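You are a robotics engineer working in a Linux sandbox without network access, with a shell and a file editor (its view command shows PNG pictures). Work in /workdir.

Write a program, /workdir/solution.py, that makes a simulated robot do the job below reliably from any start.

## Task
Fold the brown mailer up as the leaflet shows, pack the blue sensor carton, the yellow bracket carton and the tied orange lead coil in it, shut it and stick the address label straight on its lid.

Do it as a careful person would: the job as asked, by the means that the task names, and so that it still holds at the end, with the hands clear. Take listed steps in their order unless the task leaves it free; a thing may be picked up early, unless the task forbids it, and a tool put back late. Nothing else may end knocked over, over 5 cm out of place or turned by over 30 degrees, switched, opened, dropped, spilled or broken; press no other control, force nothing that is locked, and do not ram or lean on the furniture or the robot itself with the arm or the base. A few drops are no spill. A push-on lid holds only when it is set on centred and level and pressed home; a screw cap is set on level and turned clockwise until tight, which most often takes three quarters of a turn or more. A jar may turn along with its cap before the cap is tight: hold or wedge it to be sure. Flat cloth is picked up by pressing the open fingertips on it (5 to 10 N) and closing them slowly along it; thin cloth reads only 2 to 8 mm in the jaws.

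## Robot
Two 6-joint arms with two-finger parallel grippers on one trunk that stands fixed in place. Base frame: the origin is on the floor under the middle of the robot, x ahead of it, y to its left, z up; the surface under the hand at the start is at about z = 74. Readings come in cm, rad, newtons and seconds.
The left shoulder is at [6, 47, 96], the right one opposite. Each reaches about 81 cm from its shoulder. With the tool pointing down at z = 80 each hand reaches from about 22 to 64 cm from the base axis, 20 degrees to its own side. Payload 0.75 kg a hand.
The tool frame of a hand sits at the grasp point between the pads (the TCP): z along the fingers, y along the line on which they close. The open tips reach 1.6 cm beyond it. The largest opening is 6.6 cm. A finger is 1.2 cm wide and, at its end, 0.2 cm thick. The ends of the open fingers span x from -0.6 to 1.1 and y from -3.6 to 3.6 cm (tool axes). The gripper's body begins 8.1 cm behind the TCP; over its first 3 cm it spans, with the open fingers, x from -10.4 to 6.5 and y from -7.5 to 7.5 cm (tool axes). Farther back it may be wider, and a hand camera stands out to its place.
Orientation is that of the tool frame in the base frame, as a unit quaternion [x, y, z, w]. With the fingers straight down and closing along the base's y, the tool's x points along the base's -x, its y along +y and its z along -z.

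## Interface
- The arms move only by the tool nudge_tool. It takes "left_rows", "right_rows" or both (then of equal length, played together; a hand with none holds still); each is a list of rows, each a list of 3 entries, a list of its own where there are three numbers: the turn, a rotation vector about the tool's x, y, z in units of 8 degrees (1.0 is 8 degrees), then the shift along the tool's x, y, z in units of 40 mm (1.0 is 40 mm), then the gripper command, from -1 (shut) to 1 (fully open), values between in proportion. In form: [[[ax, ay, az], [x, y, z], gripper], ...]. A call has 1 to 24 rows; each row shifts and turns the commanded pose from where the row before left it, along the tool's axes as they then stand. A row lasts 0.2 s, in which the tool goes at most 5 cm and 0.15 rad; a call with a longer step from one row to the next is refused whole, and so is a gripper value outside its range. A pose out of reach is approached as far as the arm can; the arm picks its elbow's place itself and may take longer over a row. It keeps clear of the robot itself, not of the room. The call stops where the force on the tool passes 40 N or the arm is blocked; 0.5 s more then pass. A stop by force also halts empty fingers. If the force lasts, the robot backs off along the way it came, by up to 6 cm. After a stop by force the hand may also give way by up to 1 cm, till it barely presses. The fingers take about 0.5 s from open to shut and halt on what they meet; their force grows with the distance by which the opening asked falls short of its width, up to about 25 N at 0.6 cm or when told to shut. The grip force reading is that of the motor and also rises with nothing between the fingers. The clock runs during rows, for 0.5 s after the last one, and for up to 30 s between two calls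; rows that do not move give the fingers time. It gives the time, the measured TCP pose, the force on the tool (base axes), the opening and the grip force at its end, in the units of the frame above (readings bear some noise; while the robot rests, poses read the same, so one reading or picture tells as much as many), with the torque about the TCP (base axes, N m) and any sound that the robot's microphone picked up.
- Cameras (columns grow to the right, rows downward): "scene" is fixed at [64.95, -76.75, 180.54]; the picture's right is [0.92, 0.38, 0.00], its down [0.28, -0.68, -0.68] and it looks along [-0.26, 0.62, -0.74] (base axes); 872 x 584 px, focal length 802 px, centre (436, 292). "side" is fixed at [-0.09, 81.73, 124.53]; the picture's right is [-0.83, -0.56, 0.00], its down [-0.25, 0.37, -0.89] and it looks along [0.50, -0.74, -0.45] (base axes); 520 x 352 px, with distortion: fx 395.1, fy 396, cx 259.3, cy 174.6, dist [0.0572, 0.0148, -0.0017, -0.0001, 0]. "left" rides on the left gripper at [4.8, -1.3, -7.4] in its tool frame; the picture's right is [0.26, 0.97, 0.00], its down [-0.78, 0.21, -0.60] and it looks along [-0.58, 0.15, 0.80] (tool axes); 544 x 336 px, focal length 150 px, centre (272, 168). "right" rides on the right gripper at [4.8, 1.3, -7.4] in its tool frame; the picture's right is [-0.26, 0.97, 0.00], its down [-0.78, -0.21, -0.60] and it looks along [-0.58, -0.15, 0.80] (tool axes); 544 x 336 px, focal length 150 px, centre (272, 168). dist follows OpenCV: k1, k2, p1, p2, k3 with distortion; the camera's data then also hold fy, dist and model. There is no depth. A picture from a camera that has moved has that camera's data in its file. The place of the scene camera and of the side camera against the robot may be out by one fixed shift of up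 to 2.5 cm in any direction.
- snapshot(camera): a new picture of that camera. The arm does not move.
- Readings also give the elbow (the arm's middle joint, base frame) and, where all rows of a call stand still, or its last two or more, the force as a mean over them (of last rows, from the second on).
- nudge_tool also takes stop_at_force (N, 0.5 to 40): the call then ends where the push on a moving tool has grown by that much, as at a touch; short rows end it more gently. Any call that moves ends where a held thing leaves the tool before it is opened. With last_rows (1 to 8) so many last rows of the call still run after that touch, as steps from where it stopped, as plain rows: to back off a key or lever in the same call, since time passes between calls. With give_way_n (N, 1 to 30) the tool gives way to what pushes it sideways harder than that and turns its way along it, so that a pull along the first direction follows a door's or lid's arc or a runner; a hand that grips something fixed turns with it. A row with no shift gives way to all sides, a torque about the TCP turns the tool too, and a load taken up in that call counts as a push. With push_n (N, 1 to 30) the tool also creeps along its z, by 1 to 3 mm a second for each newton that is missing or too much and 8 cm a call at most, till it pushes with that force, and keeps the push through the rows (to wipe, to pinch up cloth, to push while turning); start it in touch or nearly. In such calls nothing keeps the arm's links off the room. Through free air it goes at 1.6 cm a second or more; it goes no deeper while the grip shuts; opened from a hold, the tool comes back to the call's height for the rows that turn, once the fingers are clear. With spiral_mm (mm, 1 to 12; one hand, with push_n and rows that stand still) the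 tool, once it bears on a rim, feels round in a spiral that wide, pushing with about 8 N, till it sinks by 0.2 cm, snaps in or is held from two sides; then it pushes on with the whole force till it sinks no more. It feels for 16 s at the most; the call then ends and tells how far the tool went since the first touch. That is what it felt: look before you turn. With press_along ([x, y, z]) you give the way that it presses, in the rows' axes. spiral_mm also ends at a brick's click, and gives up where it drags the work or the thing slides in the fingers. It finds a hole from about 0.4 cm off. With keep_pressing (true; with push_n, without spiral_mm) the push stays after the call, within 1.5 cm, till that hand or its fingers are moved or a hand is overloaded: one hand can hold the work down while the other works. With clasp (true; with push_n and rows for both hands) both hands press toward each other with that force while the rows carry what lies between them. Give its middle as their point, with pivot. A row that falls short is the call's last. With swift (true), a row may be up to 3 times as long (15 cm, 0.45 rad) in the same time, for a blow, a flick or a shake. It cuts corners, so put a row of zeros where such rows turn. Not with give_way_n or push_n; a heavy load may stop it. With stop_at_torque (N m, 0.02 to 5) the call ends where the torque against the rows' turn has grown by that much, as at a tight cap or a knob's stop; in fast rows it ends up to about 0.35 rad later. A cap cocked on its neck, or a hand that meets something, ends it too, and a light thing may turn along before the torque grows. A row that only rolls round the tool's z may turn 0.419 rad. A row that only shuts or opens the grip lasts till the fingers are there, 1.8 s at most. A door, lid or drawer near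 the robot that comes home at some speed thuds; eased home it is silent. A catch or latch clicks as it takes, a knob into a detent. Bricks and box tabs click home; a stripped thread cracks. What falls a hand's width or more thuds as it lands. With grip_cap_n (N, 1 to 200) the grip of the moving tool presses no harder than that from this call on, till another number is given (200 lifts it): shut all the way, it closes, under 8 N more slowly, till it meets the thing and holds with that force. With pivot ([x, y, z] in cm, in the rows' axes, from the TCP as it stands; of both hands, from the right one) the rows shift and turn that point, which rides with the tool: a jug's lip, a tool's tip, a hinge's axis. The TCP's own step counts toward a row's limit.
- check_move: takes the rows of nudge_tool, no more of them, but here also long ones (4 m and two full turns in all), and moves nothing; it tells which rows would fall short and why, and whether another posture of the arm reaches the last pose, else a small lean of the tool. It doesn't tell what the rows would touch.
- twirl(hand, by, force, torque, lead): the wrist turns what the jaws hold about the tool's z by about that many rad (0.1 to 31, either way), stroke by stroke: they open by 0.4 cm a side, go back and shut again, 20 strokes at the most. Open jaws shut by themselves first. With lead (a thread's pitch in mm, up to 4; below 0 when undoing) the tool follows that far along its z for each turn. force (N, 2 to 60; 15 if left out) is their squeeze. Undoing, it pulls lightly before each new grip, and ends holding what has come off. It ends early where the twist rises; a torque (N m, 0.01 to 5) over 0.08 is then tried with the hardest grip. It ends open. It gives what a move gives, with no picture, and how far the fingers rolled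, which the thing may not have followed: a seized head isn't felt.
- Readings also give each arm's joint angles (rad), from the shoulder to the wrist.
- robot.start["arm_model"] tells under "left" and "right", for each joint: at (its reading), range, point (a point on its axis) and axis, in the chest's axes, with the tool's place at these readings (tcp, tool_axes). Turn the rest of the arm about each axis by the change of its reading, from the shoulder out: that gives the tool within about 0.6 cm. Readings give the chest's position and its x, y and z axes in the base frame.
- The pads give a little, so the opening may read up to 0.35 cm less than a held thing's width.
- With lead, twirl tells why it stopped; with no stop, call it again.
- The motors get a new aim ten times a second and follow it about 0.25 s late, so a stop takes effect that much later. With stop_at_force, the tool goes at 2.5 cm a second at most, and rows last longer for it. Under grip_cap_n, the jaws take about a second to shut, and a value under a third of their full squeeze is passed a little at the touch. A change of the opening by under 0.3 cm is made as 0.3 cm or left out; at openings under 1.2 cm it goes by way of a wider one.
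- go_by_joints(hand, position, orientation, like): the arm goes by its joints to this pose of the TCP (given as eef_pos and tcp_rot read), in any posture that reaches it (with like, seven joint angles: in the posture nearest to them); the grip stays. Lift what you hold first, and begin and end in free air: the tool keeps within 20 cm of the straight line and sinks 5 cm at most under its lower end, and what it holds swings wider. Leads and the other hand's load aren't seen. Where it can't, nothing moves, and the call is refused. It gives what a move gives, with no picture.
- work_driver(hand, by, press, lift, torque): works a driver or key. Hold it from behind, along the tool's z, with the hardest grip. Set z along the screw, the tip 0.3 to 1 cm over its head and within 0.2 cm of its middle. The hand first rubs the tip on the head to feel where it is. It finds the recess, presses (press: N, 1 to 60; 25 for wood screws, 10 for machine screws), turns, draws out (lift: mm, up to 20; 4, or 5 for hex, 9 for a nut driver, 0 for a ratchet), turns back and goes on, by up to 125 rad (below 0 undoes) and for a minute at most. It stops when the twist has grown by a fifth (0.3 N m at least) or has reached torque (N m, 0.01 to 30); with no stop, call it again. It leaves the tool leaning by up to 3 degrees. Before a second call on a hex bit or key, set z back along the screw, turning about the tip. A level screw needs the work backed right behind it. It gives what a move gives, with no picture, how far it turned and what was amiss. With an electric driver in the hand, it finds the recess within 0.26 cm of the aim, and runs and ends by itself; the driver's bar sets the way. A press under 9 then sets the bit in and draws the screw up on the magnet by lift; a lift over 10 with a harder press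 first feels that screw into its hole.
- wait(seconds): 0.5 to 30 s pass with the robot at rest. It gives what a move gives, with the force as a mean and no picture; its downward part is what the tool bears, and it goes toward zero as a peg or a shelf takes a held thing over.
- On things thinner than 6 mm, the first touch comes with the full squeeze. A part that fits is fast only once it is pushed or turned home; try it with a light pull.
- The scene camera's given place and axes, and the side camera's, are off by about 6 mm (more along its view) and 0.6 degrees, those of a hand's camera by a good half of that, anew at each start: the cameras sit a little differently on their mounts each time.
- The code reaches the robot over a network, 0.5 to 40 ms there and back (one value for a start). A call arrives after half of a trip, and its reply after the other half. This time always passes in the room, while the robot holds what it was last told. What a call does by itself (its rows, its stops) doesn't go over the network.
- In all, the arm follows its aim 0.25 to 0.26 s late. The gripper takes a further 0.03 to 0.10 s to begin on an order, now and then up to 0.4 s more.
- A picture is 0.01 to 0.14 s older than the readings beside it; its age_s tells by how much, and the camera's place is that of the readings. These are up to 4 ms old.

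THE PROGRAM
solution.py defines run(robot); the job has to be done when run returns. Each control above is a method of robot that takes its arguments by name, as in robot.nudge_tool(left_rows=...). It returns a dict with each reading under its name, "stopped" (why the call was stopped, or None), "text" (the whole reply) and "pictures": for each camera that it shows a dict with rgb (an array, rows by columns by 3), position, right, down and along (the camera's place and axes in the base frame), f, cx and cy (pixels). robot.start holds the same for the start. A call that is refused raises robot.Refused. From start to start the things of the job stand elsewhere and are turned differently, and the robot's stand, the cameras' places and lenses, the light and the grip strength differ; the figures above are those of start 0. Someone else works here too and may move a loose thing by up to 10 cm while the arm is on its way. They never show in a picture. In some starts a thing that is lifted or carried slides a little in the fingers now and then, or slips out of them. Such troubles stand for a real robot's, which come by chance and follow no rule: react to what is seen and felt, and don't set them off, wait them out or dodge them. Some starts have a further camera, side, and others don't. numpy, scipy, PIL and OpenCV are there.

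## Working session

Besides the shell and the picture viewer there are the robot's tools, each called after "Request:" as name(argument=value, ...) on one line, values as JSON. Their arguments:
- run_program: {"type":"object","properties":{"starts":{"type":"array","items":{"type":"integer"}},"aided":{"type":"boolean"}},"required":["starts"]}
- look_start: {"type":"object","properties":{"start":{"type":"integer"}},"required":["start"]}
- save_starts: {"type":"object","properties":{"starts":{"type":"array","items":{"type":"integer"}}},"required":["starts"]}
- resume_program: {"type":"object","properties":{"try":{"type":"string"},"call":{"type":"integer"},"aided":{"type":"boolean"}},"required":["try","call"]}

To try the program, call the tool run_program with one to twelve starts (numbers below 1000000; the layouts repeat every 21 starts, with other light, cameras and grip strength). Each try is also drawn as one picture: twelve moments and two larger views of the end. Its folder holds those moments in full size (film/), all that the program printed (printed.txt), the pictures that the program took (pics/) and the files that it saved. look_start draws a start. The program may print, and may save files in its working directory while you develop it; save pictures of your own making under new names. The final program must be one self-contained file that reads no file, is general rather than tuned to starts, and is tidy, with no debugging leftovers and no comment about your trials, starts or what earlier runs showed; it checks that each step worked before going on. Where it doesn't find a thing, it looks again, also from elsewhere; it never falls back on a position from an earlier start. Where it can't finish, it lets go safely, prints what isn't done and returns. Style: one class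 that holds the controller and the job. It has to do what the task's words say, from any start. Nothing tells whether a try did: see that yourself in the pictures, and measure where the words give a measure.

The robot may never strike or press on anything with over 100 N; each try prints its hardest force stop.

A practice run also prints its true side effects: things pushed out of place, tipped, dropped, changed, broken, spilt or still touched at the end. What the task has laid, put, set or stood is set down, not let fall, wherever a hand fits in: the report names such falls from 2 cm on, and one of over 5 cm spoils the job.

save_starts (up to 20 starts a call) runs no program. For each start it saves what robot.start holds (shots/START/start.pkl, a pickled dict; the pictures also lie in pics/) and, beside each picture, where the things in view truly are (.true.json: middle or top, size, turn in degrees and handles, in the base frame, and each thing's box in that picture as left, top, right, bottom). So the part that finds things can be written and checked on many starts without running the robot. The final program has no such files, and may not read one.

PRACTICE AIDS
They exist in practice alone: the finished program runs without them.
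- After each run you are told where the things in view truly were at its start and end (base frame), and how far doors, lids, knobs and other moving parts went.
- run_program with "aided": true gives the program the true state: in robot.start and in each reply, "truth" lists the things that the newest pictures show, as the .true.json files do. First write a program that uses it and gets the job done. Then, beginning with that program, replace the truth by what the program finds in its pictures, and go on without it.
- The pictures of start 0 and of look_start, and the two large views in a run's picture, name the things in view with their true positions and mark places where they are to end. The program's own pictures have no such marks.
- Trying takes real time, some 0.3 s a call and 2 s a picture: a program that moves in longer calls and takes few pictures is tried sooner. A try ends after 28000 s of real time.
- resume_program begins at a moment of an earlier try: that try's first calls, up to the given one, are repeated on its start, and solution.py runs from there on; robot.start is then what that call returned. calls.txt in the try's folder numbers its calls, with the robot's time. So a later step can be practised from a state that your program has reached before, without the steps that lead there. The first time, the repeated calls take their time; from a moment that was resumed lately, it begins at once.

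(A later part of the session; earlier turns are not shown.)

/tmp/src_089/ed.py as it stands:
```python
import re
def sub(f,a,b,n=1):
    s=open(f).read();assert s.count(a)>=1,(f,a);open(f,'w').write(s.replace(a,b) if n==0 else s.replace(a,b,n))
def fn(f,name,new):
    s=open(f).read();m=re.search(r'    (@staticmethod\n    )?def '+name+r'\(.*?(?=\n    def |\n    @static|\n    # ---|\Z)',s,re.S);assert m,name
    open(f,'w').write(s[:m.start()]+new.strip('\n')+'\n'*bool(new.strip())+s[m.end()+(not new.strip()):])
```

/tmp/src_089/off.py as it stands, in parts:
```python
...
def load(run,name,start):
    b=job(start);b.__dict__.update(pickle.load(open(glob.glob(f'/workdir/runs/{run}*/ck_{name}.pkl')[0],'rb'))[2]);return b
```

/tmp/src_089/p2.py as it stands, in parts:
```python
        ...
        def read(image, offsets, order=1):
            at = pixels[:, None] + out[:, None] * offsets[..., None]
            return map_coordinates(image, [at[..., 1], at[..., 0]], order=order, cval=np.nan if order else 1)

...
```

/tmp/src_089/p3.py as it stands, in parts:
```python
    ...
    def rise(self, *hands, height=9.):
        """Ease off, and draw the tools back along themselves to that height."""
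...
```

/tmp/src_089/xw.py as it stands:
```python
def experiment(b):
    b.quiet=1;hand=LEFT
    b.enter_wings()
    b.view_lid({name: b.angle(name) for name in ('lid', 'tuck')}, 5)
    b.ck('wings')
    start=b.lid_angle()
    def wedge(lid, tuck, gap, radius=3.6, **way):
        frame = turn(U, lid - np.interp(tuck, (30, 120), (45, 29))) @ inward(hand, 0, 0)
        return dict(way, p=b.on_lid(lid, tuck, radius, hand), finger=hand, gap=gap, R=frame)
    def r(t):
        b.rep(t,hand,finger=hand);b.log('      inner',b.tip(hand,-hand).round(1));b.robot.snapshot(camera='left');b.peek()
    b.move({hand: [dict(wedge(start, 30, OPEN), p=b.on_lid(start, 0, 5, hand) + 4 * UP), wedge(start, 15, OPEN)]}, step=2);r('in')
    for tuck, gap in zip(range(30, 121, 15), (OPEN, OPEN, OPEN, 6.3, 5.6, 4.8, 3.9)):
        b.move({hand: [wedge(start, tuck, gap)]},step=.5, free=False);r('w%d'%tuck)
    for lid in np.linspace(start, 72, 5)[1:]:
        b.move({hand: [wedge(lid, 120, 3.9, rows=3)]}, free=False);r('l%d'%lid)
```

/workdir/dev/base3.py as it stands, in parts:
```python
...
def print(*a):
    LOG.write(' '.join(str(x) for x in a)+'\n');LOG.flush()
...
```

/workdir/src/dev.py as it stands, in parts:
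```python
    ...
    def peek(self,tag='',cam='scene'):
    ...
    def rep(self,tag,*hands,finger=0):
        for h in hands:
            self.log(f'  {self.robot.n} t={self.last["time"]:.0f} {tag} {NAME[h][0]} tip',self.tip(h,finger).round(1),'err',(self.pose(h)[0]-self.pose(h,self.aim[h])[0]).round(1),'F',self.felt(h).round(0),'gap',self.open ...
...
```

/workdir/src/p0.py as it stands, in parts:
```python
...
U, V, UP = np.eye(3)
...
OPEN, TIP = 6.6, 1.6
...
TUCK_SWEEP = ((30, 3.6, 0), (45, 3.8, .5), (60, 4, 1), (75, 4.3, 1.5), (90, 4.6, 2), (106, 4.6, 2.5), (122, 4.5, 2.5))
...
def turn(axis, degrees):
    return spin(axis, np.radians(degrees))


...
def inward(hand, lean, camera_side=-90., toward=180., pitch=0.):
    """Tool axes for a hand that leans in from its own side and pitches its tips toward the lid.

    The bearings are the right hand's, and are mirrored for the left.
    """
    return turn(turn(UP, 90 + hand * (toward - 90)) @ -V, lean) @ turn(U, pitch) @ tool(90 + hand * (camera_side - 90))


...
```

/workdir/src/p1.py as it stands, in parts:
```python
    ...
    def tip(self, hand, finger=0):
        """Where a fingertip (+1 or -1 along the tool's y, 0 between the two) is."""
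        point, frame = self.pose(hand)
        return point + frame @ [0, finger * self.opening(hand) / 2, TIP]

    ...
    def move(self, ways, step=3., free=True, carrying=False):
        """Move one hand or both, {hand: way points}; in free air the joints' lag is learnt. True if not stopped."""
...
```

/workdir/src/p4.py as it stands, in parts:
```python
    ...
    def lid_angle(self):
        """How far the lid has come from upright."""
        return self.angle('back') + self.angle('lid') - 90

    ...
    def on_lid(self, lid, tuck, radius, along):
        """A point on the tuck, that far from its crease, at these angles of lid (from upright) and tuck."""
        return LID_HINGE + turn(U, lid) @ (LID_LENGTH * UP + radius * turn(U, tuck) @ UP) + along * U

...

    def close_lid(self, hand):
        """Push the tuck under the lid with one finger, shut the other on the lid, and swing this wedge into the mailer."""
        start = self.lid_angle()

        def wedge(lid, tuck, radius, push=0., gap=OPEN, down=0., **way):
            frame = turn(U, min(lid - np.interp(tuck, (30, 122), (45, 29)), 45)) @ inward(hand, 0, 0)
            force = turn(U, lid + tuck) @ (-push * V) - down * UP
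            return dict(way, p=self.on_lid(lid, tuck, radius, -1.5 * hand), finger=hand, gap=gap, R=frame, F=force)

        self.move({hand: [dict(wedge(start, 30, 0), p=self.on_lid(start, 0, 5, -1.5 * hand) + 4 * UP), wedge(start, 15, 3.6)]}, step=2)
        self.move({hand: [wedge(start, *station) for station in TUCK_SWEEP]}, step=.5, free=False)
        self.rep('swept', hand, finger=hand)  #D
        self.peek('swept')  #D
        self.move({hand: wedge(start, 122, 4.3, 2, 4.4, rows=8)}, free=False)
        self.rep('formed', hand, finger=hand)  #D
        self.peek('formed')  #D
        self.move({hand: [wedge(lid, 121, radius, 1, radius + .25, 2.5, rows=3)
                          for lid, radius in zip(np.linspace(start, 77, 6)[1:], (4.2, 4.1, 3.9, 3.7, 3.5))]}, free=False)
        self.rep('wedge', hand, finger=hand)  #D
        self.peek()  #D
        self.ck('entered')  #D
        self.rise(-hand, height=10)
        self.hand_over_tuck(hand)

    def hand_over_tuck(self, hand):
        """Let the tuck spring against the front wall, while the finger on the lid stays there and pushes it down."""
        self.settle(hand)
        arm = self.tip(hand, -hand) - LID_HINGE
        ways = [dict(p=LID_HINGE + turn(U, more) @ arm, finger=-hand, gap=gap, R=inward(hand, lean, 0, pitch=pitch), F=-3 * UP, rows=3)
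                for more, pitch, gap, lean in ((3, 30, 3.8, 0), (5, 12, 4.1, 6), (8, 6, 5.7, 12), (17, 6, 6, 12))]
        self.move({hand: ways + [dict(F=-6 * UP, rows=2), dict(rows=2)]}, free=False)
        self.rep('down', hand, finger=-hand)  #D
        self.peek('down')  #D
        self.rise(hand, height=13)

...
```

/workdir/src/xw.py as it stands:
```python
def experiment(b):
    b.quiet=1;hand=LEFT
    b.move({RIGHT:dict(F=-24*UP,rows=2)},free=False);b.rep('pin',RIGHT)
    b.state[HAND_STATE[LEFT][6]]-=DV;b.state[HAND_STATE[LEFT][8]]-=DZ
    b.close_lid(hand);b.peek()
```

Request:
resume_program(try="090_start51", call=420, aided=true)

```text
start 51: the program ran to its end; ended at 766 s after 15 calls; force stops 0; side effects: pk box flap is still touched; picture: runs/098_start51/film.png
truly, at the start (base frame, cm): brown mailer middle [32.3, -4.0, 74.1], turned -114.0 degrees; blue sensor carton middle [31.6, 21.5, 74.9], turned -28.0 degrees; brown mailer inside top [32.6, -4.2, 74.3], turned -114.0 degrees; yellow bracket carton middle [51.6, 22.8, 74.9], turned 116.0 degrees; tied orange lead coil middle [28.8, 35.4, 74.8], turned -8.0 degrees; address label middle [42.0, -32.5, 81.5], turned -91.0 degrees; brown mailer front wall middle [24.5, -0.6, 74.1], turned to 0.0 degrees (shut 90.0, open 0.0); brown mailer right front ear middle [19.9, -11.1, 74.1], turned to -0.0 degrees (shut 90.0, open 0.0); brown mailer right outer wall middle [27.3, -15.2, 74.1], turned to -0.0 degrees (shut 90.0, open 0.0); brown mailer back wall middle [40.1, -7.5, 74.1], turned to -0.0 degrees (shut 90.0, open 0.0); brown mailer right wall top middle [26.0, -18.2, 74.1], turned to 0.0 degrees (shut 90.0, open 0.0); brown mailer left front ear middle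 [29.2, 9.9, 74.1], turned to -0.0 degrees (shut 90.0, open 0.0); brown mailer left inner wall middle [39.8, 13.1, 74.1], turned to 0.0 degrees (shut 90.0, open 0.0); brown mailer left wall top middle [38.5, 10.2, 74.1], turned to 0.0 degrees (shut 90.0, open 0.0); brown mailer right back ear middle [35.4, -17.9, 74.1], turned to 0.0 degrees (shut 90.0, open 0.0); brown mailer left outer wall middle [37.2, 7.2, 74.1], turned to -0.0 degrees (shut 90.0, open 0.0)
truly, at the end (base frame, cm): brown mailer middle [35.0, 2.3, 74.4], turned -88.0 degrees; blue sensor carton middle [36.3, 8.3, 75.4], turned -180.0 degrees; brown mailer inside top [35.4, 2.3, 74.5], turned -88.0 degrees; yellow bracket carton middle [37.5, 3.3, 75.3], turned -178.0 degrees; tied orange lead coil middle [34.5, -2.8, 75.4], turned 144.0 degrees; address label middle [42.0, -32.5, 81.5], turned -91.0 degrees; brown mailer tuck flap middle [35.3, 2.3, 90.5], turned to 75.9 degrees (shut 90.0, open 0.0); brown mailer right lid wing middle [38.1, -7.1, 84.9], turned to 52.4 degrees (shut 90.0, open 0.0); brown mailer lid middle [39.4, 2.5, 85.2], turned to 17.4 degrees (shut 90.0, open 0.0); brown mailer right wall top middle [35.6, -6.7, 80.2], turned to 93.3 degrees (shut 90.0, open 0.0); brown mailer right outer wall middle [35.5, -7.1, 77.3], turned to 89.5 degrees (shut 90.0, open 0.0); brown mailer left lid wing middle [37.1, 11.5, 84.8], turned to 64.8 degrees (shut 90.0, open 0.0); brown mailer right inner wall middle [35.5, -6.3, 77.3], turned to 85.9 degrees (shut 90.0, open 0.0); brown mailer left wall top middle [34.9, 11.3, 80.3], turned to 80.7 degrees (shut 90.0, open 0.0); brown mailer back wall middle [40.7, 2.5, 77.1], turned to 90.7 degrees (shut 90.0, open 0.0); brown mailer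 front wall middle [29.4, 2.0, 77.5], turned to 89.5 degrees (shut 90.0, open 0.0)
truly, parts that move: brown mailer front wall turns from 90 (shut) to 0 (open) degrees: 0 at the start, 0 to 89.5 on the way, 89.5 at the end; brown mailer right front ear turns from 90 (shut) to 0 (open) degrees: -0 at the start, -0 to -0 on the way, -0 at the end; brown mailer right outer wall turns from 90 (shut) to 0 (open) degrees: -0 at the start, -0 to 90.4 on the way, 89.5 at the end; brown mailer back wall turns from 90 (shut) to 0 (open) degrees: -0 at the start, -0 to 91.2 on the way, 90.7 at the end; brown mailer right wall top turns from 90 (shut) to 0 (open) degrees: 0 at the start, 0 to 94.4 on the way, 93.3 at the end; brown mailer left front ear turns from 90 (shut) to 0 (open) degrees: -0 at the start, -0 to 89.5 on the way, 89.5 at the end; brown mailer left inner wall turns from 90 (shut) to 0 (open) degrees: 0 at the start, 0 to 98.6 on the way, 98.5 at the end; brown mailer left wall top turns from 90 (shut) to 0 (open) degrees: 0 at the start, 0 to 80.7 on the way, 80.7 at the end
```

```bash
/workdir/W
```

```text
/workdir/runs/098_start51
pin r tip [6.7 1.  8. ] err [-0.1  0.1 -0.3] F [ 8. -8. 29.] gap 4.88 0.1
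swept l tip [ 1.5 -3.6  8.6] err [ 0.  -0.2  0.2] F [-4. -6.  2.] gap 6.6 0.8 | swept TRUE [39.6, 2.8] -89.0  lid=55 tuck=133
formed l tip [ 1.3 -3.1  8.6] err [-0.3  0.3  0. ] F [ 6.  1. -2.] gap 4.4 1.1 | formed TRUE [39.6, 2.8] -89.0  lid=53 tuck=137
 | !!! 427 stopped in row 11 (left hand): the held thing left the tool; the commanded pose is now the measured one {}
wedge l tip [ 1.3 -2.3  6.9] err [-0.3  1.6  1.8] F [-2.  0.  5.] gap 3.85 4.0 | TRUE [39.6, 2.8] -89.0  lid=54 tuck=139
 | !!! 430 stopped in row 4 (left hand): the held thing left the tool; the commanded pose is now the measured one {}
down l tip [ 1.7 -0.7  9.1] err [0.1 0.3 1.3] F [1. 2. 4.] gap 5.85 1.5 | down TRUE [35.0, 2.3] -89.0  lid=21 tuck=119 wingL=72 wingR=52
 | TRUE [35.0, 2.3] -88.0 tilt 3 lid=17 tuck=76 wingL=65 wingR=52
 | end t=766 calls 435
```

```bash
cd /workdir; cat > /tmp/q.py <<'E'
import pickle,sys,numpy as np
np.set_printoptions(precision=2,suppress=True,linewidth=200)
from scipy.spatial.transform import Rotation as Ro
f=open(f'/workdir/runs/{sys.argv[1]}/rec.pkl','rb');cmd=None
while True:
    try:n,name,kw,out=pickle.load(f)
    except EOFError:break
    p=np.array(out['left_eef_pos']);R=Ro.from_quat(out['left_tcp_rot']).as_matrix()
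    if cmd is None: cmd=p.copy(),R.copy()
    if name=='nudge_tool' and 'left_rows' in kw:
        c,C=cmd
        for r in kw['left_rows']:
            c=c+C@np.array(r[1])*4;C=C@Ro.from_rotvec(np.radians(r[0])*8).as_matrix()
        cmd=c,C
        print(n,len(kw['left_rows']),list(kw),'read',p,'cmd',c,'rot',np.degrees(Ro.from_matrix(R@C.T).as_rotvec()),'F',out['left_force'],out['left_ft_torque'],out['left_finger_gap'],out['stopped'])
        if out['stopped']: cmd=p,R;print(out['text'][:600])
E
python3 /tmp/q.py 098_start51;python3 /tmp/q.py 096_start51
```

```text
422 17 ['left_rows'] read [36.79  1.48 90.08] cmd [36.35  1.83 89.4 ] rot [-0.32 -0.53  0.04] F [-0.3, -1.1, 1.1] [-0.01, 0.04, 0.05] 6.58 None
423 19 ['left_rows'] read [38.97  1.74 84.64] cmd [40.04  2.5  84.55] rot [ 0.45  0.32 -1.54] F [-6.4, 4.3, 2.4] [0.01, 0.2, -0.05] 6.6 None
422 17 ['left_rows'] read [34.94  1.51 89.83] cmd [34.52  1.9  89.2 ] rot [-0.49 -0.69  0.07] F [-0.4, -1.1, 1.1] [-0.01, 0.03, 0.07] 6.58 None
423 19 ['left_rows'] read [37.69  2.12 84.34] cmd [38.37  2.52 84.33] rot [ 0.23  0.24 -0.84] F [-5.6, 4.9, 2.9] [0.05, 0.19, -0.06] 6.6 NoneTraceback (most recent call last):
  File "/tmp/q.py", line 8, in <module>
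    p=np.array(out['left_eef_pos']);R=Ro.from_quat(out['left_tcp_rot']).as_matrix()
               ~~~^^^^^^^^^^^^^^^^
KeyError: 'left_eef_pos'
Traceback (most recent call last):
  File "/tmp/q.py", line 8, in <module>
    p=np.array(out['left_eef_pos']);R=Ro.from_quat(out['left_tcp_rot']).as_matrix()
               ~~~^^^^^^^^^^^^^^^^
KeyError: 'left_eef_pos'
```

```bash
cd /workdir; sed -i "s/^    p=np.array(out/    if 'left_eef_pos' not in out: continue\n    p=np.array(out/" /tmp/q.py; python3 /tmp/q.py 098_start51;python3 /tmp/q.py 096_start51;  python3 - <<'E'
import cv2,glob,numpy as np
rows=[]
for r in('098_start51',):
    fs=sorted(glob.glob(f'runs/{r}/pics/*_scene.png'))[-5:-1]
    ims=[cv2.imread(f) for f in fs]
    rows.append(np.hstack([cv2.resize(i[130:360,320:560],None,fx=1.7,fy=1.7,interpolation=cv2.INTER_CUBIC) for i in ims]))
cv2.imwrite('v/s.png',np.vstack(rows))
E
```

```text
422 17 ['left_rows'] read [36.79  1.48 90.08] cmd [36.35  1.83 89.4 ] rot [-0.32 -0.53  0.04] F [-0.3, -1.1, 1.1] [-0.01, 0.04, 0.05] 6.58 None
423 19 ['left_rows'] read [38.97  1.74 84.64] cmd [40.04  2.5  84.55] rot [ 0.45  0.32 -1.54] F [-6.4, 4.3, 2.4] [0.01, 0.2, -0.05] 6.6 None
425 8 ['left_rows'] read [38.43  2.03 84.23] cmd [38.34  2.26 85.3 ] rot [ 1.04  0.26 -0.23] F [1.3, -5.9, -1.9] [0.11, 0.04, -0.04] 4.4 None
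427 15 ['left_rows'] read [38.21  2.69 82.55] cmd [35.81  2.84 79.87] rot [-1.12  2.52  0.23] F [-1.0, 2.0, 2.0] [0.01, -0.16, 0.07] 3.87 stopped in row 11 (left hand): the held thing left the tool; the commanded pose is now the measured one
time: 755.8
left_eef_pos: [38.21, 2.69, 82.55]
left_tcp_rot: [0.641, 0.692, 0.227, 0.242]
left_force: [-1.0, 2.0, 2.0]
left_ft_torque: [0.01, -0.16, 0.07]
left_finger_gap: 3.87
left_finger_force: 5.3
left_joint angles: [1.154, 0.698, 0.0, 1.477, -0.855, 0.866, 0.199]
left_elbow: [15.7, 25.19, 115.08]
right_eef_pos: [40.39, -5.26, 83.28]
right_tcp_rot: [-0.024, 0.858, 0.513, -0.015]
right_force: [-2.0, -1.1, 3.3]
right_ft_torque: [-0.08, -0.05, -0.03]
right_finger_gap: 5.15
right_finger_force: 0.0
right_joint angles: [0.6, 0.677, 0.0, 1.761, 1.625, 0.855, -0.747]
right_elbow: [25.39, -33.8, 115
428 5 ['left_rows', 'right_rows'] read [38.18  2.69 82.29] cmd [36.69  2.2  81.1 ] rot [-0.75 -0.87  1.26] F [0.4, 2.1, 5.2] [0.17, -0.13, -0.02] 3.85 None
431 1 ['right_rows', 'left_rows'] read [37.69  2.26 82.2 ] cmd [35.56  2.14 79.96] rot [-1.44 -2.07  0.63] F [1.0, 1.5, 4.2] [0.03, -0.22, -0.05] 3.85 None
432 16 ['left_rows'] read [36.57  1.56 84.07] cmd [34.65  1.53 81.8 ] rot [-2.04 -2.08  0.74] F [1.7, -0.9, 4.0] [-0.02, -0.2, -0.06] 5.85 None
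434 4 ['left_rows'] read [36.06  2.09 89.53] cmd [35.21  2.   89.27] rot [-0.14 -0.41  0.23] F [1.5, -4.9, -1.8] [-0.03, -0.03, -0.01] 6.12 None
422 17 ['left_rows'] read [34.94  1.51 89.83] cmd [34.52  1.9  89.2 ] rot [-0.49 -0.69  0.07] F [-0.4, -1.1, 1.1] [-0.01, 0.03, 0.07] 6.58 None
423 19 ['left_rows'] read [37.69  2.12 84.34] cmd [38.37  2.52 84.33] rot [ 0.23  0.24 -0.84] F [-5.6, 4.9, 2.9] [0.05, 0.19, -0.06] 6.6 None
425 8 ['left_rows'] read [37.35  2.24 84.39] cmd [36.66  2.31 85.04] rot [ 0.56 -0.53  0.13] F [3.3, -5.6, -1.0] [0.07, 0.02, -0.05] 4.29 None
427 12 ['left_rows'] read [36.21  2.83 81.56] cmd [34.52  2.93 80.48] rot [-0.87 -1.37  0.56] F [1.6, -0.7, 4.5] [0.05, 0.0, -0.03] 3.94 None
430 16 ['left_rows'] read [34.91  2.52 81.75] cmd [33.42  2.86 80.73] rot [-1.05 -1.5   0.34] F [0.1, 0.3, 5.3] [-0.03, -0.19, -0.08] 6.03 None
432 5 ['left_rows'] read [33.8   3.86 87.89] cmd [32.92  3.68 88.8 ] rot [ 0.81 -0.26  0.4 ] F [2.5, -3.7, -2.3] [-0.04, -0.04, 0.01] 5.98 None
```

View /workdir/v/s.png

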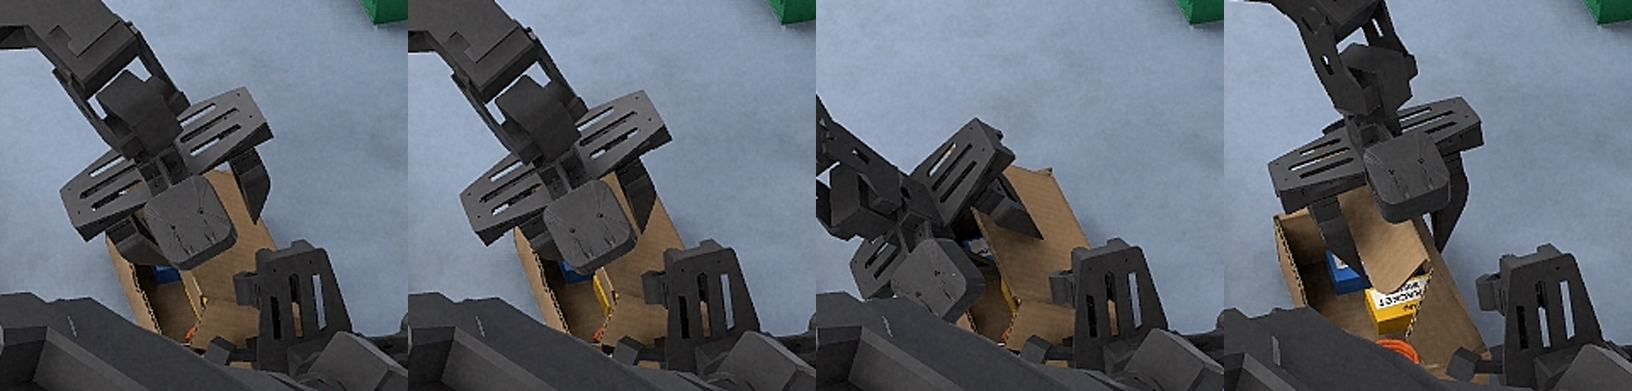

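```bash
cd /workdir/src; cat > /tmp/e1.py <<'E'
exec(open('/workdir/src/ed.py').read())
fn('p4.py','close_lid','''    def close_lid(self, hand):
        """Push the tuck under the lid with one finger, shut the other on the lid, and swing this wedge into the mailer."""
        start, force = self.lid_angle(), -2 * UP

        def wedge(lid, tuck, radius, push=0., gap=OPEN, **way):
            frame = turn(U, lid - np.interp(tuck, (30, 122), (45, 29))) @ inward(hand, 0, 0)
            return dict(way, p=self.on_lid(lid, tuck, radius, -1.5 * hand), finger=hand, gap=gap, R=frame, F=turn(U, lid + tuck) @ (-push * V))

        self.move({hand: [dict(wedge(start, 30, 0), p=self.on_lid(start, 0, 5, -1.5 * hand) + 4 * UP), wedge(start, 15, 3.6)]}, step=2)
        self.move({hand: [wedge(start, *station) for station in TUCK_SWEEP]}, step=.5, free=False)
        self.rep('swept', hand, finger=hand)  #D
        self.peek('swept')  #D
        self.move({hand: wedge(start, 122, 4.3, 1.5, 4.4, rows=8)}, free=False)
        self.rep('formed', hand, finger=hand)  #D
        self.peek('formed')  #D
        for part, radius in ((.2, 4.2), (.4, 4.1), (.6, 4), (.8, 3.9), (1, 3.7), (1, 3.7)):
            way = wedge(start + part * (73 - start), 122, radius, gap=radius + .2, rows=3)
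            self.move({hand: dict(way, F=force)}, free=False)
            force = np.clip(force + (way['p'] - self.tip(hand, hand)) * [0, 1.5, 2.5], [0, -4, -6], [0, 3, 0])
            self.rep('wedge %s' % force.round(1), hand, finger=hand)  #D
            self.peek()  #D
        self.rise(-hand, height=10)
        self.hand_over_tuck(hand)
''')
sub('p4.py',"((3, 30, 3.8, 0), (5, 12, 4.1, 6), (8, 6, 5.7, 12), (17, 6, 6, 12))","((3, 30, 3.9, 0), (5, 12, 4.2, 6), (8, 6, 5.7, 12), (17, 6, 6, 12))")
E
python3 /tmp/e1.py; /workdir/X xw.py "DV,DZ=.8,-.8" 090_start51 wings
```

```text
/workdir/runs/090_start51/ck_wings.pkl call 420 28984
```

Request:
resume_program(try="090_start51", call=420, aided=true)

```text
start 51: the program ran to its end; ended at 767 s after 23 calls; force stops 0; side effects: none; picture: runs/099_start51/film.png
truly, at the start (base frame, cm): brown mailer middle [32.3, -4.0, 74.1], turned -114.0 degrees; blue sensor carton middle [31.6, 21.5, 74.9], turned -28.0 degrees; brown mailer inside top [32.6, -4.2, 74.3], turned -114.0 degrees; yellow bracket carton middle [51.6, 22.8, 74.9], turned 116.0 degrees; tied orange lead coil middle [28.8, 35.4, 74.8], turned -8.0 degrees; address label middle [42.0, -32.5, 81.5], turned -91.0 degrees; brown mailer front wall middle [24.5, -0.6, 74.1], turned to 0.0 degrees (shut 90.0, open 0.0); brown mailer right front ear middle [19.9, -11.1, 74.1], turned to -0.0 degrees (shut 90.0, open 0.0); brown mailer right outer wall middle [27.3, -15.2, 74.1], turned to -0.0 degrees (shut 90.0, open 0.0); brown mailer back wall middle [40.1, -7.5, 74.1], turned to -0.0 degrees (shut 90.0, open 0.0); brown mailer right wall top middle [26.0, -18.2, 74.1], turned to 0.0 degrees (shut 90.0, open 0.0); brown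 mailer left front ear middle [29.2, 9.9, 74.1], turned to -0.0 degrees (shut 90.0, open 0.0); brown mailer left inner wall middle [39.8, 13.1, 74.1], turned to 0.0 degrees (shut 90.0, open 0.0); brown mailer left wall top middle [38.5, 10.2, 74.1], turned to 0.0 degrees (shut 90.0, open 0.0); brown mailer right back ear middle [35.4, -17.9, 74.1], turned to 0.0 degrees (shut 90.0, open 0.0); brown mailer left outer wall middle [37.2, 7.2, 74.1], turned to -0.0 degrees (shut 90.0, open 0.0)
truly, at the end (base frame, cm): brown mailer middle [38.6, 2.3, 74.1], turned -89.0 degrees; yellow bracket carton middle [40.5, 3.2, 75.2], turned -179.0 degrees; tied orange lead coil middle [37.5, -2.7, 75.1], turned 143.0 degrees; address label middle [42.0, -32.5, 81.5], turned -91.0 degrees; brown mailer right wall top middle [38.7, -6.7, 79.9], turned to 93.8 degrees (shut 90.0, open 0.0); brown mailer right lid wing middle [38.7, -5.9, 77.6], turned to 88.9 degrees (shut 90.0, open 0.0); brown mailer right outer wall middle [38.7, -7.1, 77.1], turned to 89.5 degrees (shut 90.0, open 0.0); brown mailer right inner wall middle [38.7, -6.3, 77.1], turned to 85.5 degrees (shut 90.0, open 0.0); brown mailer lid middle [38.6, 2.3, 79.7], turned to 91.1 degrees (shut 90.0, open 0.0); brown mailer front wall middle [32.9, 2.2, 77.0], turned to 89.1 degrees (shut 90.0, open 0.0); brown mailer tuck flap middle [33.2, 2.2, 76.9], turned to 88.5 degrees (shut 90.0, open 0.0); brown mailer left wall top middle [38.4, 11.3, 80.0], turned to 80.8 degrees (shut 90.0, open 0.0); brown mailer left lid wing middle [38.5, 10.5, 77.6], turned to 88.9 degrees (shut 90.0, open 0.0); brown mailer left inner wall middle [38.4, 10.9, 77.2], turned to 98.4 degrees (shut 90.0, open 0.0); brown mailer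 back wall middle [44.1, 2.4, 77.1], turned to 91.3 degrees (shut 90.0, open 0.0); brown mailer left outer wall middle [38.4, 11.6, 77.1], turned to 89.6 degrees (shut 90.0, open 0.0)
truly, parts that move: brown mailer front wall turns from 90 (shut) to 0 (open) degrees: 0 at the start, 0 to 89.5 on the way, 89.1 at the end; brown mailer right front ear turns from 90 (shut) to 0 (open) degrees: -0 at the start, -0 to -0 on the way, -0 at the end; brown mailer right outer wall turns from 90 (shut) to 0 (open) degrees: -0 at the start, -0 to 90.4 on the way, 89.5 at the end; brown mailer back wall turns from 90 (shut) to 0 (open) degrees: -0 at the start, -0 to 91.3 on the way, 91.3 at the end; brown mailer right wall top turns from 90 (shut) to 0 (open) degrees: 0 at the start, 0 to 94.1 on the way, 93.8 at the end; brown mailer left front ear turns from 90 (shut) to 0 (open) degrees: -0 at the start, -0 to 89.5 on the way, 89.5 at the end; brown mailer left inner wall turns from 90 (shut) to 0 (open) degrees: 0 at the start, 0 to 98.6 on the way, 98.4 at the end; brown mailer left wall top turns from 90 (shut) to 0 (open) degrees: 0 at the start, 0 to 80.8 on the way, 80.8 at the end
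```

```bash
/workdir/W
```

```text
/workdir/runs/099_start51
pin r tip [6.7 1.  8. ] err [-0.1  0.1 -0.3] F [ 8. -8. 29.] gap 4.88 0.1
swept l tip [ 1.5 -3.6  8.6] err [ 0.  -0.2  0.2] F [-4. -6.  2.] gap 6.6 0.8 | swept TRUE [39.6, 2.8] -89.0  lid=55 tuck=133
formed l tip [ 1.3 -3.3  8.6] err [-0.2  0.1 -0. ] F [ 6.  1. -2.] gap 4.4 1.1 | formed TRUE [39.6, 2.8] -89.0  lid=53 tuck=135
wedge [ 0.  -0.  -2.3] l tip [ 1.3 -3.5  8.1] err [-0.2  0.   0.1] F [5. 3. 0.] gap 4.44 2.6 | TRUE [39.6, 2.8] -89.0  lid=53 tuck=132
wedge [ 0.  -0.3 -3.3] l tip [ 1.4 -3.5  7.8] err [-0.1  0.1  0.4] F [1. 0. 6.] gap 4.14 3.4 | TRUE [39.6, 2.8] -89.0  lid=55 tuck=135
wedge [ 0.  -0.5 -4.2] l tip [ 1.4 -3.7  7.1] err [-0.1  0.1  0.3] F [1. 2. 4.] gap 4.14 2.8 | TRUE [39.6, 2.8] -89.0  lid=60 tuck=135
wedge [ 0.  -0.8 -5. ] l tip [ 1.5 -3.7  6.4] err [-0.1  0.1  0.4] F [1. 3. 3.] gap 4.16 2.8 | TRUE [39.6, 2.8] -89.0  lid=64 tuck=134
wedge [ 0.  -1.2 -5.8] l tip [ 1.5 -3.6  5.9] err [-0.1  0.3  0.3] F [1. 2. 5.] gap 4.0 4.4 | TRUE [39.6, 2.8] -89.0  lid=68 tuck=136
wedge [ 0.  -1.5 -6. ] l tip [ 1.5 -3.7  5.8] err [-0.1  0.2  0.2] F [-2.  4.  4.] gap 4.0 5.1 | TRUE [39.6, 2.8] -89.0  lid=70 tuck=136
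down l tip [ 1.8 -1.8  6.6] err [-0.1 -0.1  0.3] F [-1.  1.  8.] gap 6.07 1.1 | down TRUE [38.6, 2.3] -89.0  lid=91 tuck=88
 | TRUE [38.6, 2.3] -89.0  lid=91 tuck=88
 | end t=766 calls 443
```

```bash
/workdir/X xw.py "DV,DZ=-.8,.9" 090_start51 wings
```

```text
/workdir/runs/090_start51/ck_wings.pkl call 420 28984
```

Request:
resume_program(try="090_start51", call=420, aided=true)

```text
start 51: the program ran to its end; ended at 768 s after 23 calls; force stops 0; side effects: none; picture: runs/100_start51/film.png
truly, at the start (base frame, cm): brown mailer middle [32.3, -4.0, 74.1], turned -114.0 degrees; blue sensor carton middle [31.6, 21.5, 74.9], turned -28.0 degrees; brown mailer inside top [32.6, -4.2, 74.3], turned -114.0 degrees; yellow bracket carton middle [51.6, 22.8, 74.9], turned 116.0 degrees; tied orange lead coil middle [28.8, 35.4, 74.8], turned -8.0 degrees; address label middle [42.0, -32.5, 81.5], turned -91.0 degrees; brown mailer front wall middle [24.5, -0.6, 74.1], turned to 0.0 degrees (shut 90.0, open 0.0); brown mailer right front ear middle [19.9, -11.1, 74.1], turned to -0.0 degrees (shut 90.0, open 0.0); brown mailer right outer wall middle [27.3, -15.2, 74.1], turned to -0.0 degrees (shut 90.0, open 0.0); brown mailer back wall middle [40.1, -7.5, 74.1], turned to -0.0 degrees (shut 90.0, open 0.0); brown mailer right wall top middle [26.0, -18.2, 74.1], turned to 0.0 degrees (shut 90.0, open 0.0); brown mailer left front ear middle [29.2, 9.9, 74.1], turned to -0.0 degrees (shut 90.0, open 0.0); brown mailer left inner wall middle [39.8, 13.1, 74.1], turned to 0.0 degrees (shut 90.0, open 0.0); brown mailer left wall top middle [38.5, 10.2, 74.1], turned to 0.0 degrees (shut 90.0, open 0.0); brown mailer right back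 ear middle [35.4, -17.9, 74.1], turned to 0.0 degrees (shut 90.0, open 0.0); brown mailer left outer wall middle [37.2, 7.2, 74.1], turned to -0.0 degrees (shut 90.0, open 0.0)
truly, at the end (base frame, cm): brown mailer middle [39.2, 2.9, 74.1], turned -90.0 degrees; yellow bracket carton middle [41.1, 3.7, 75.2], turned -180.0 degrees; tied orange lead coil middle [38.0, -2.1, 75.1], turned 142.0 degrees; address label middle [42.0, -32.5, 81.5], turned -91.0 degrees; brown mailer right wall top middle [39.2, -6.1, 79.9], turned to 93.9 degrees (shut 90.0, open 0.0); brown mailer right lid wing middle [39.0, -5.3, 78.4], turned to 88.7 degrees (shut 90.0, open 0.0); brown mailer right outer wall middle [39.2, -6.4, 77.1], turned to 89.5 degrees (shut 90.0, open 0.0); brown mailer right inner wall middle [39.2, -5.7, 77.1], turned to 85.4 degrees (shut 90.0, open 0.0); brown mailer lid middle [39.3, 2.9, 80.5], turned to 82.8 degrees (shut 90.0, open 0.0); brown mailer tuck flap middle [33.8, 2.9, 78.5], turned to 96.1 degrees (shut 90.0, open 0.0); brown mailer front wall middle [33.5, 2.9, 77.0], turned to 89.5 degrees (shut 90.0, open 0.0); brown mailer left wall top middle [39.2, 11.9, 80.0], turned to 80.7 degrees (shut 90.0, open 0.0); brown mailer left lid wing middle [38.9, 11.2, 78.4], turned to 88.7 degrees (shut 90.0, open 0.0); brown mailer back wall middle [44.8, 2.9, 77.1], turned to 91.3 degrees (shut 90.0, open 0.0); brown mailer left inner wall middle [39.2, 11.6, 77.2], turned to 98.5 degrees (shut 90.0, open 0.0); brown mailer left outer wall middle [39.2, 12.3, 77.1], turned to 89.6 degrees (shut 90.0, open 0.0)
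truly, parts that move: brown mailer front wall turns from 90 (shut) to 0 (open) degrees: 0 at the start, 0 to 89.5 on the way, 89.5 at the end; brown mailer right front ear turns from 90 (shut) to 0 (open) degrees: -0 at the start, -0 to -0 on the way, -0 at the end; brown mailer right outer wall turns from 90 (shut) to 0 (open) degrees: -0 at the start, -0 to 90.5 on the way, 89.5 at the end; brown mailer back wall turns from 90 (shut) to 0 (open) degrees: -0 at the start, -0 to 91.3 on the way, 91.3 at the end; brown mailer right wall top turns from 90 (shut) to 0 (open) degrees: 0 at the start, 0 to 94.1 on the way, 93.9 at the end; brown mailer left front ear turns from 90 (shut) to 0 (open) degrees: -0 at the start, -0 to 89.5 on the way, 89.5 at the end; brown mailer left inner wall turns from 90 (shut) to 0 (open) degrees: 0 at the start, 0 to 98.6 on the way, 98.5 at the end; brown mailer left wall top turns from 90 (shut) to 0 (open) degrees: 0 at the start, 0 to 80.7 on the way, 80.7 at the end
```

```bash
/workdir/W; /workdir/X xw.py "DV,DZ=-1,-1" 090_start51 wings
```

```text
/workdir/runs/100_start51
pin r tip [6.7 1.  8. ] err [-0.1  0.1 -0.3] F [ 8. -8. 30.] gap 4.91 0.1
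swept l tip [ 1.5 -3.8  8.4] err [-0.  -0.3  0. ] F [-3. -6.  2.] gap 6.6 0.8 | swept TRUE [39.6, 2.8] -89.0  lid=50 tuck=105
formed l tip [ 1.5 -3.4  8.7] err [-0.  -0.   0.2] F [ 6.  2. -0.] gap 4.49 0.9 | formed TRUE [39.6, 2.8] -89.0  lid=50 tuck=108
wedge [ 0.   0.5 -2.3] l tip [ 1.4 -3.9  8.1] err [-0.1 -0.4  0.1] F [5. 3. 2.] gap 4.25 1.8 | TRUE [39.6, 2.8] -89.0  lid=51 tuck=105
wedge [ 0.   1.1 -2.9] l tip [ 1.7 -4.1  7.6] err [ 0.2 -0.4  0.3] F [ 2. -2.  4.] gap 4.22 1.7 | TRUE [39.6, 2.8] -89.0  lid=54 tuck=104
wedge [ 0.   1.5 -3.5] l tip [ 1.7 -4.1  7. ] err [ 0.2 -0.3  0.2] F [ 1. -2.  5.] gap 4.22 2.1 | TRUE [39.6, 2.8] -89.0  lid=56 tuck=107
wedge [ 0.   1.5 -4.3] l tip [ 1.6 -3.8  6.4] err [ 0.  -0.   0.3] F [ 2. -2.  5.] gap 3.96 2.6 | TRUE [39.6, 2.8] -89.0  lid=60 tuck=112
wedge [ 0.   1.4 -4.7] l tip [ 1.6 -3.8  5.7] err [0.1 0.1 0.2] F [ 1. -2.  4.] gap 3.94 1.9 | TRUE [39.6, 2.8] -89.0  lid=64 tuck=114
wedge [ 0.   1.4 -4.8] l tip [ 1.6 -3.9  5.6] err [ 0.1 -0.   0.1] F [-3. -1.  4.] gap 3.98 3.5 | TRUE [39.6, 2.8] -89.0  lid=64 tuck=113
down l tip [ 1.3 -1.6  6.2] err [-0.2 -0.1 -0.1] F [3. 2. 4.] gap 6.09 1.1 | down TRUE [39.3, 2.9] -90.0  lid=81 tuck=97
 | TRUE [39.2, 2.9] -90.0  lid=83 tuck=96
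 | end t=768 calls 443
/workdir/runs/090_start51/ck_wings.pkl call 420 28984
```

Request:
resume_program(try="090_start51", call=420, aided=true)

```text
start 51: the program ran to its end; ended at 769 s after 25 calls; force stops 0; side effects: none; picture: runs/101_start51/film.png
truly, at the start (base frame, cm): brown mailer middle [32.3, -4.0, 74.1], turned -114.0 degrees; blue sensor carton middle [31.6, 21.5, 74.9], turned -28.0 degrees; brown mailer inside top [32.6, -4.2, 74.3], turned -114.0 degrees; yellow bracket carton middle [51.6, 22.8, 74.9], turned 116.0 degrees; tied orange lead coil middle [28.8, 35.4, 74.8], turned -8.0 degrees; address label middle [42.0, -32.5, 81.5], turned -91.0 degrees; brown mailer front wall middle [24.5, -0.6, 74.1], turned to 0.0 degrees (shut 90.0, open 0.0); brown mailer right front ear middle [19.9, -11.1, 74.1], turned to -0.0 degrees (shut 90.0, open 0.0); brown mailer right outer wall middle [27.3, -15.2, 74.1], turned to -0.0 degrees (shut 90.0, open 0.0); brown mailer back wall middle [40.1, -7.5, 74.1], turned to -0.0 degrees (shut 90.0, open 0.0); brown mailer right wall top middle [26.0, -18.2, 74.1], turned to 0.0 degrees (shut 90.0, open 0.0); brown mailer left front ear middle [29.2, 9.9, 74.1], turned to -0.0 degrees (shut 90.0, open 0.0); brown mailer left inner wall middle [39.8, 13.1, 74.1], turned to 0.0 degrees (shut 90.0, open 0.0); brown mailer left wall top middle [38.5, 10.2, 74.1], turned to 0.0 degrees (shut 90.0, open 0.0); brown mailer right back ear middle [35.4, -17.9, 74.1], turned to 0.0 degrees (shut 90.0, open 0.0); brown mailer left outer wall middle [37.2, 7.2, 74.1], turned to -0.0 degrees (shut 90.0, open 0.0)
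truly, at the end (base frame, cm): brown mailer middle [39.4, 2.7, 74.1], turned -89.0 degrees; yellow bracket carton middle [41.3, 3.6, 75.2], turned -179.0 degrees; tied orange lead coil middle [38.3, -2.2, 75.1], turned 143.0 degrees; address label middle [42.0, -32.5, 81.5], turned -91.0 degrees; brown mailer right wall top middle [39.6, -6.3, 79.9], turned to 93.5 degrees (shut 90.0, open 0.0); brown mailer right lid wing middle [39.3, -5.5, 78.8], turned to 88.6 degrees (shut 90.0, open 0.0); brown mailer right outer wall middle [39.6, -6.6, 77.1], turned to 89.5 degrees (shut 90.0, open 0.0); brown mailer right inner wall middle [39.6, -5.9, 77.1], turned to 85.7 degrees (shut 90.0, open 0.0); brown mailer tuck flap middle [34.1, 2.6, 79.3], turned to 98.7 degrees (shut 90.0, open 0.0); brown mailer lid middle [39.5, 2.7, 80.9], turned to 78.8 degrees (shut 90.0, open 0.0); brown mailer front wall middle [33.7, 2.6, 77.0], turned to 89.1 degrees (shut 90.0, open 0.0); brown mailer back wall middle [45.0, 2.8, 77.1], turned to 91.3 degrees (shut 90.0, open 0.0); brown mailer left wall top middle [39.3, 11.7, 80.0], turned to 80.7 degrees (shut 90.0, open 0.0); brown mailer left lid wing middle [38.9, 11.0, 78.8], turned to 88.6 degrees (shut 90.0, open 0.0); brown mailer left outer wall middle [39.2, 12.1, 77.1], turned to 89.6 degrees (shut 90.0, open 0.0); label feeder middle [46.3, -32.6, 77.7], turned -91.0 degrees
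truly, parts that move: brown mailer front wall turns from 90 (shut) to 0 (open) degrees: 0 at the start, 0 to 89.6 on the way, 89.1 at the end; brown mailer right front ear turns from 90 (shut) to 0 (open) degrees: -0 at the start, -0 to -0 on the way, -0 at the end; brown mailer right outer wall turns from 90 (shut) to 0 (open) degrees: -0 at the start, -0 to 90.4 on the way, 89.5 at the end; brown mailer back wall turns from 90 (shut) to 0 (open) degrees: -0 at the start, -0 to 91.3 on the way, 91.3 at the end; brown mailer right wall top turns from 90 (shut) to 0 (open) degrees: 0 at the start, 0 to 94.4 on the way, 93.5 at the end; brown mailer left front ear turns from 90 (shut) to 0 (open) degrees: -0 at the start, -0 to 89.5 on the way, 89.5 at the end; brown mailer left inner wall turns from 90 (shut) to 0 (open) degrees: 0 at the start, 0 to 98.6 on the way, 98.5 at the end; brown mailer left wall top turns from 90 (shut) to 0 (open) degrees: 0 at the start, 0 to 80.7 on the way, 80.7 at the end
```

```bash
/workdir/W; /workdir/X xw.py "DV,DZ=.8,.9" 090_start51 wings
```

```text
/workdir/runs/101_start51
pin r tip [6.7 1.  8. ] err [-0.1  0.1 -0.3] F [ 8. -8. 29.] gap 4.88 0.1
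swept l tip [ 1.3 -3.3  8.5] err [-0.3  0.1  0.2] F [-5. -5.  2.] gap 6.6 0.8 | swept TRUE [39.5, 2.8] -89.0  lid=53 tuck=116
formed l tip [ 1.3 -2.6  9. ] err [-0.2  0.8  0.4] F [ 7.  4. -0.] gap 4.42 3.4 | formed TRUE [39.6, 2.8] -89.0  lid=52 tuck=124
wedge [ 0.  -0.7 -2.9] l tip [ 1.2 -3.1  8.3] err [-0.3  0.5  0.4] F [6. 4. 1.] gap 4.44 4.0 | TRUE [39.6, 2.8] -89.0  lid=57 tuck=120
 | !!! 429 stopped in row 3 (left hand): the held thing left the tool; the commanded pose is now the measured one {}
wedge [ 0.  -0.8 -4.5] l tip [ 1.4 -3.6  8. ] err [-0.1  0.   0.6] F [-5. -1.  2.] gap 4.31 2.7 | TRUE [39.6, 2.8] -89.0  lid=61 tuck=114
wedge [ 0.  -0.8 -6. ] l tip [ 2.  -3.8  8.1] err [ 0.4 -0.1  1.3] F [0. 1. 4.] gap 4.05 2.1 | TRUE [39.6, 2.8] -89.0  lid=62 tuck=112
wedge [ 0.  -0.8 -6. ] l tip [ 2.1 -3.9  7.4] err [ 0.5 -0.1  1.3] F [-0.  0.  4.] gap 4.07 2.4 | TRUE [39.6, 2.8] -89.0  lid=65 tuck=111
 | !!! 436 stopped in row 3 (left hand): the held thing left the tool; the commanded pose is now the measured one {}
wedge [ 0.  -0.7 -6. ] l tip [ 2.2 -3.9  6.8] err [ 0.6 -0.   1.2] F [ 0. -0.  4.] gap 3.89 2.6 | TRUE [39.6, 2.8] -89.0  lid=70 tuck=111
wedge [ 0.  -0.6 -6. ] l tip [ 2.2 -4.   6.7] err [ 0.6 -0.1  1.1] F [0. 1. 5.] gap 3.92 2.9 | TRUE [39.6, 2.8] -89.0  lid=70 tuck=110
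down l tip [ 2.5 -1.8  8.6] err [0.3 0.1 1.3] F [2. 2. 4.] gap 6.03 1.0 | down TRUE [39.5, 2.7] -89.0  lid=78 tuck=99
 | TRUE [39.4, 2.7] -89.0  lid=79 tuck=99
 | end t=769 calls 445
/workdir/runs/090_start51/ck_wings.pkl call 420 28984
```

Request:
resume_program(try="090_start51", call=420, aided=true)

```text
start 51: the program ran to its end; ended at 767 s after 23 calls; force stops 0; side effects: none; picture: runs/102_start51/film.png
truly, at the start (base frame, cm): brown mailer middle [32.3, -4.0, 74.1], turned -114.0 degrees; blue sensor carton middle [31.6, 21.5, 74.9], turned -28.0 degrees; brown mailer inside top [32.6, -4.2, 74.3], turned -114.0 degrees; yellow bracket carton middle [51.6, 22.8, 74.9], turned 116.0 degrees; tied orange lead coil middle [28.8, 35.4, 74.8], turned -8.0 degrees; address label middle [42.0, -32.5, 81.5], turned -91.0 degrees; brown mailer front wall middle [24.5, -0.6, 74.1], turned to 0.0 degrees (shut 90.0, open 0.0); brown mailer right front ear middle [19.9, -11.1, 74.1], turned to -0.0 degrees (shut 90.0, open 0.0); brown mailer right outer wall middle [27.3, -15.2, 74.1], turned to -0.0 degrees (shut 90.0, open 0.0); brown mailer back wall middle [40.1, -7.5, 74.1], turned to -0.0 degrees (shut 90.0, open 0.0); brown mailer right wall top middle [26.0, -18.2, 74.1], turned to 0.0 degrees (shut 90.0, open 0.0); brown mailer left front ear middle [29.2, 9.9, 74.1], turned to -0.0 degrees (shut 90.0, open 0.0); brown mailer left inner wall middle [39.8, 13.1, 74.1], turned to 0.0 degrees (shut 90.0, open 0.0); brown mailer left wall top middle [38.5, 10.2, 74.1], turned to 0.0 degrees (shut 90.0, open 0.0); brown mailer right back ear middle [35.4, -17.9, 74.1], turned to 0.0 degrees (shut 90.0, open 0.0); brown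 mailer left outer wall middle [37.2, 7.2, 74.1], turned to -0.0 degrees (shut 90.0, open 0.0)
truly, at the end (base frame, cm): brown mailer middle [39.2, 2.6, 74.1], turned -89.0 degrees; yellow bracket carton middle [41.1, 3.5, 75.2], turned -179.0 degrees; tied orange lead coil middle [38.1, -2.3, 75.1], turned 143.0 degrees; address label middle [42.0, -32.5, 81.5], turned -91.0 degrees; brown mailer right wall top middle [39.3, -6.4, 79.9], turned to 93.8 degrees (shut 90.0, open 0.0); brown mailer right lid wing middle [38.9, -5.6, 78.9], turned to 88.6 degrees (shut 90.0, open 0.0); brown mailer right outer wall middle [39.3, -6.7, 77.1], turned to 89.5 degrees (shut 90.0, open 0.0); brown mailer right inner wall middle [39.3, -6.0, 77.1], turned to 85.5 degrees (shut 90.0, open 0.0); brown mailer lid middle [39.3, 2.6, 81.0], turned to 77.7 degrees (shut 90.0, open 0.0); brown mailer tuck flap middle [33.8, 2.6, 79.5], turned to 99.4 degrees (shut 90.0, open 0.0); brown mailer front wall middle [33.5, 2.6, 77.0], turned to 89.4 degrees (shut 90.0, open 0.0); brown mailer left wall top middle [39.1, 11.6, 80.0], turned to 80.7 degrees (shut 90.0, open 0.0); brown mailer left lid wing middle [38.7, 10.9, 78.9], turned to 88.6 degrees (shut 90.0, open 0.0); brown mailer left outer wall middle [39.0, 12.0, 77.1], turned to 89.6 degrees (shut 90.0, open 0.0); label feeder middle [46.3, -32.6, 77.7], turned -91.0 degrees; leaflet middle [72.0, -16.0, 87.3], turned -92.0 degrees
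truly, parts that move: brown mailer front wall turns from 90 (shut) to 0 (open) degrees: 0 at the start, 0 to 89.5 on the way, 89.4 at the end; brown mailer right front ear turns from 90 (shut) to 0 (open) degrees: -0 at the start, -0 to -0 on the way, -0 at the end; brown mailer right outer wall turns from 90 (shut) to 0 (open) degrees: -0 at the start, -0 to 90.4 on the way, 89.5 at the end; brown mailer back wall turns from 90 (shut) to 0 (open) degrees: -0 at the start, -0 to -0 on the way, -0 at the end; brown mailer right wall top turns from 90 (shut) to 0 (open) degrees: 0 at the start, 0 to 94.1 on the way, 93.8 at the end; brown mailer left front ear turns from 90 (shut) to 0 (open) degrees: -0 at the start, -0 to 89.5 on the way, 89.5 at the end; brown mailer left inner wall turns from 90 (shut) to 0 (open) degrees: 0 at the start, 0 to 98.6 on the way, 98.5 at the end; brown mailer left wall top turns from 90 (shut) to 0 (open) degrees: 0 at the start, 0 to 80.7 on the way, 80.7 at the end
```

```bash
/workdir/W
```

```text
/workdir/runs/102_start51
pin r tip [6.7 1.  8. ] err [-0.1  0.1 -0.3] F [ 8. -8. 29.] gap 4.88 0.1
swept l tip [ 1.5 -3.5  8.7] err [-0.  -0.1  0.3] F [-3. -5.  2.] gap 6.6 0.9 | swept TRUE [39.6, 2.8] -89.0  lid=51 tuck=136
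formed l tip [ 1.5 -3.6  8.5] err [-0.1 -0.2 -0. ] F [ 6.  1. -1.] gap 4.42 1.2 | formed TRUE [39.6, 2.8] -89.0  lid=50 tuck=134
wedge [ 0.   1.  -1.6] l tip [ 1.5 -4.2  7.8] err [-0.  -0.6 -0.2] F [5. 2. 0.] gap 4.4 0.1 | TRUE [39.6, 2.8] -89.0  lid=51 tuck=123
wedge [ 0.   1.6 -1.5] l tip [ 1.5 -4.1  7.3] err [ 0.  -0.3 -0. ] F [ 6. -0. -0.] gap 4.4 1.0 | TRUE [39.6, 2.8] -89.0  lid=51 tuck=126
wedge [ 0.   1.6 -1.7] l tip [ 1.4 -3.8  6.8] err [-0.1 -0.   0.1] F [ 2. -1.  2.] gap 4.14 0.3 | TRUE [39.6, 2.8] -89.0  lid=51 tuck=130
wedge [ 0.   0.9 -2.9] l tip [ 1.4 -3.4  6.6] err [-0.2  0.3  0.4] F [2. 1. 3.] gap 3.85 2.5 | TRUE [39.7, 2.8] -89.0  lid=51 tuck=135
wedge [ 0.   0.1 -4.1] l tip [ 1.4 -3.3  6.1] err [-0.2  0.5  0.4] F [0. 0. 6.] gap 3.76 3.1 | TRUE [39.7, 2.8] -89.0  lid=54 tuck=137
wedge [ 0.  -0.7 -4.9] l tip [ 1.4 -3.4  5.9] err [-0.2  0.4  0.3] F [-4.  0.  5.] gap 3.76 3.0 | TRUE [39.7, 2.8] -89.0  lid=56 tuck=136
down l tip [ 1.4 -1.5  6.4] err [-0.1 -0.1  0.1] F [1. 1. 5.] gap 6.05 1.0 | down TRUE [39.2, 2.6] -89.0  lid=76 tuck=100
 | TRUE [39.2, 2.6] -89.0  lid=78 tuck=99
 | end t=767 calls 443
```

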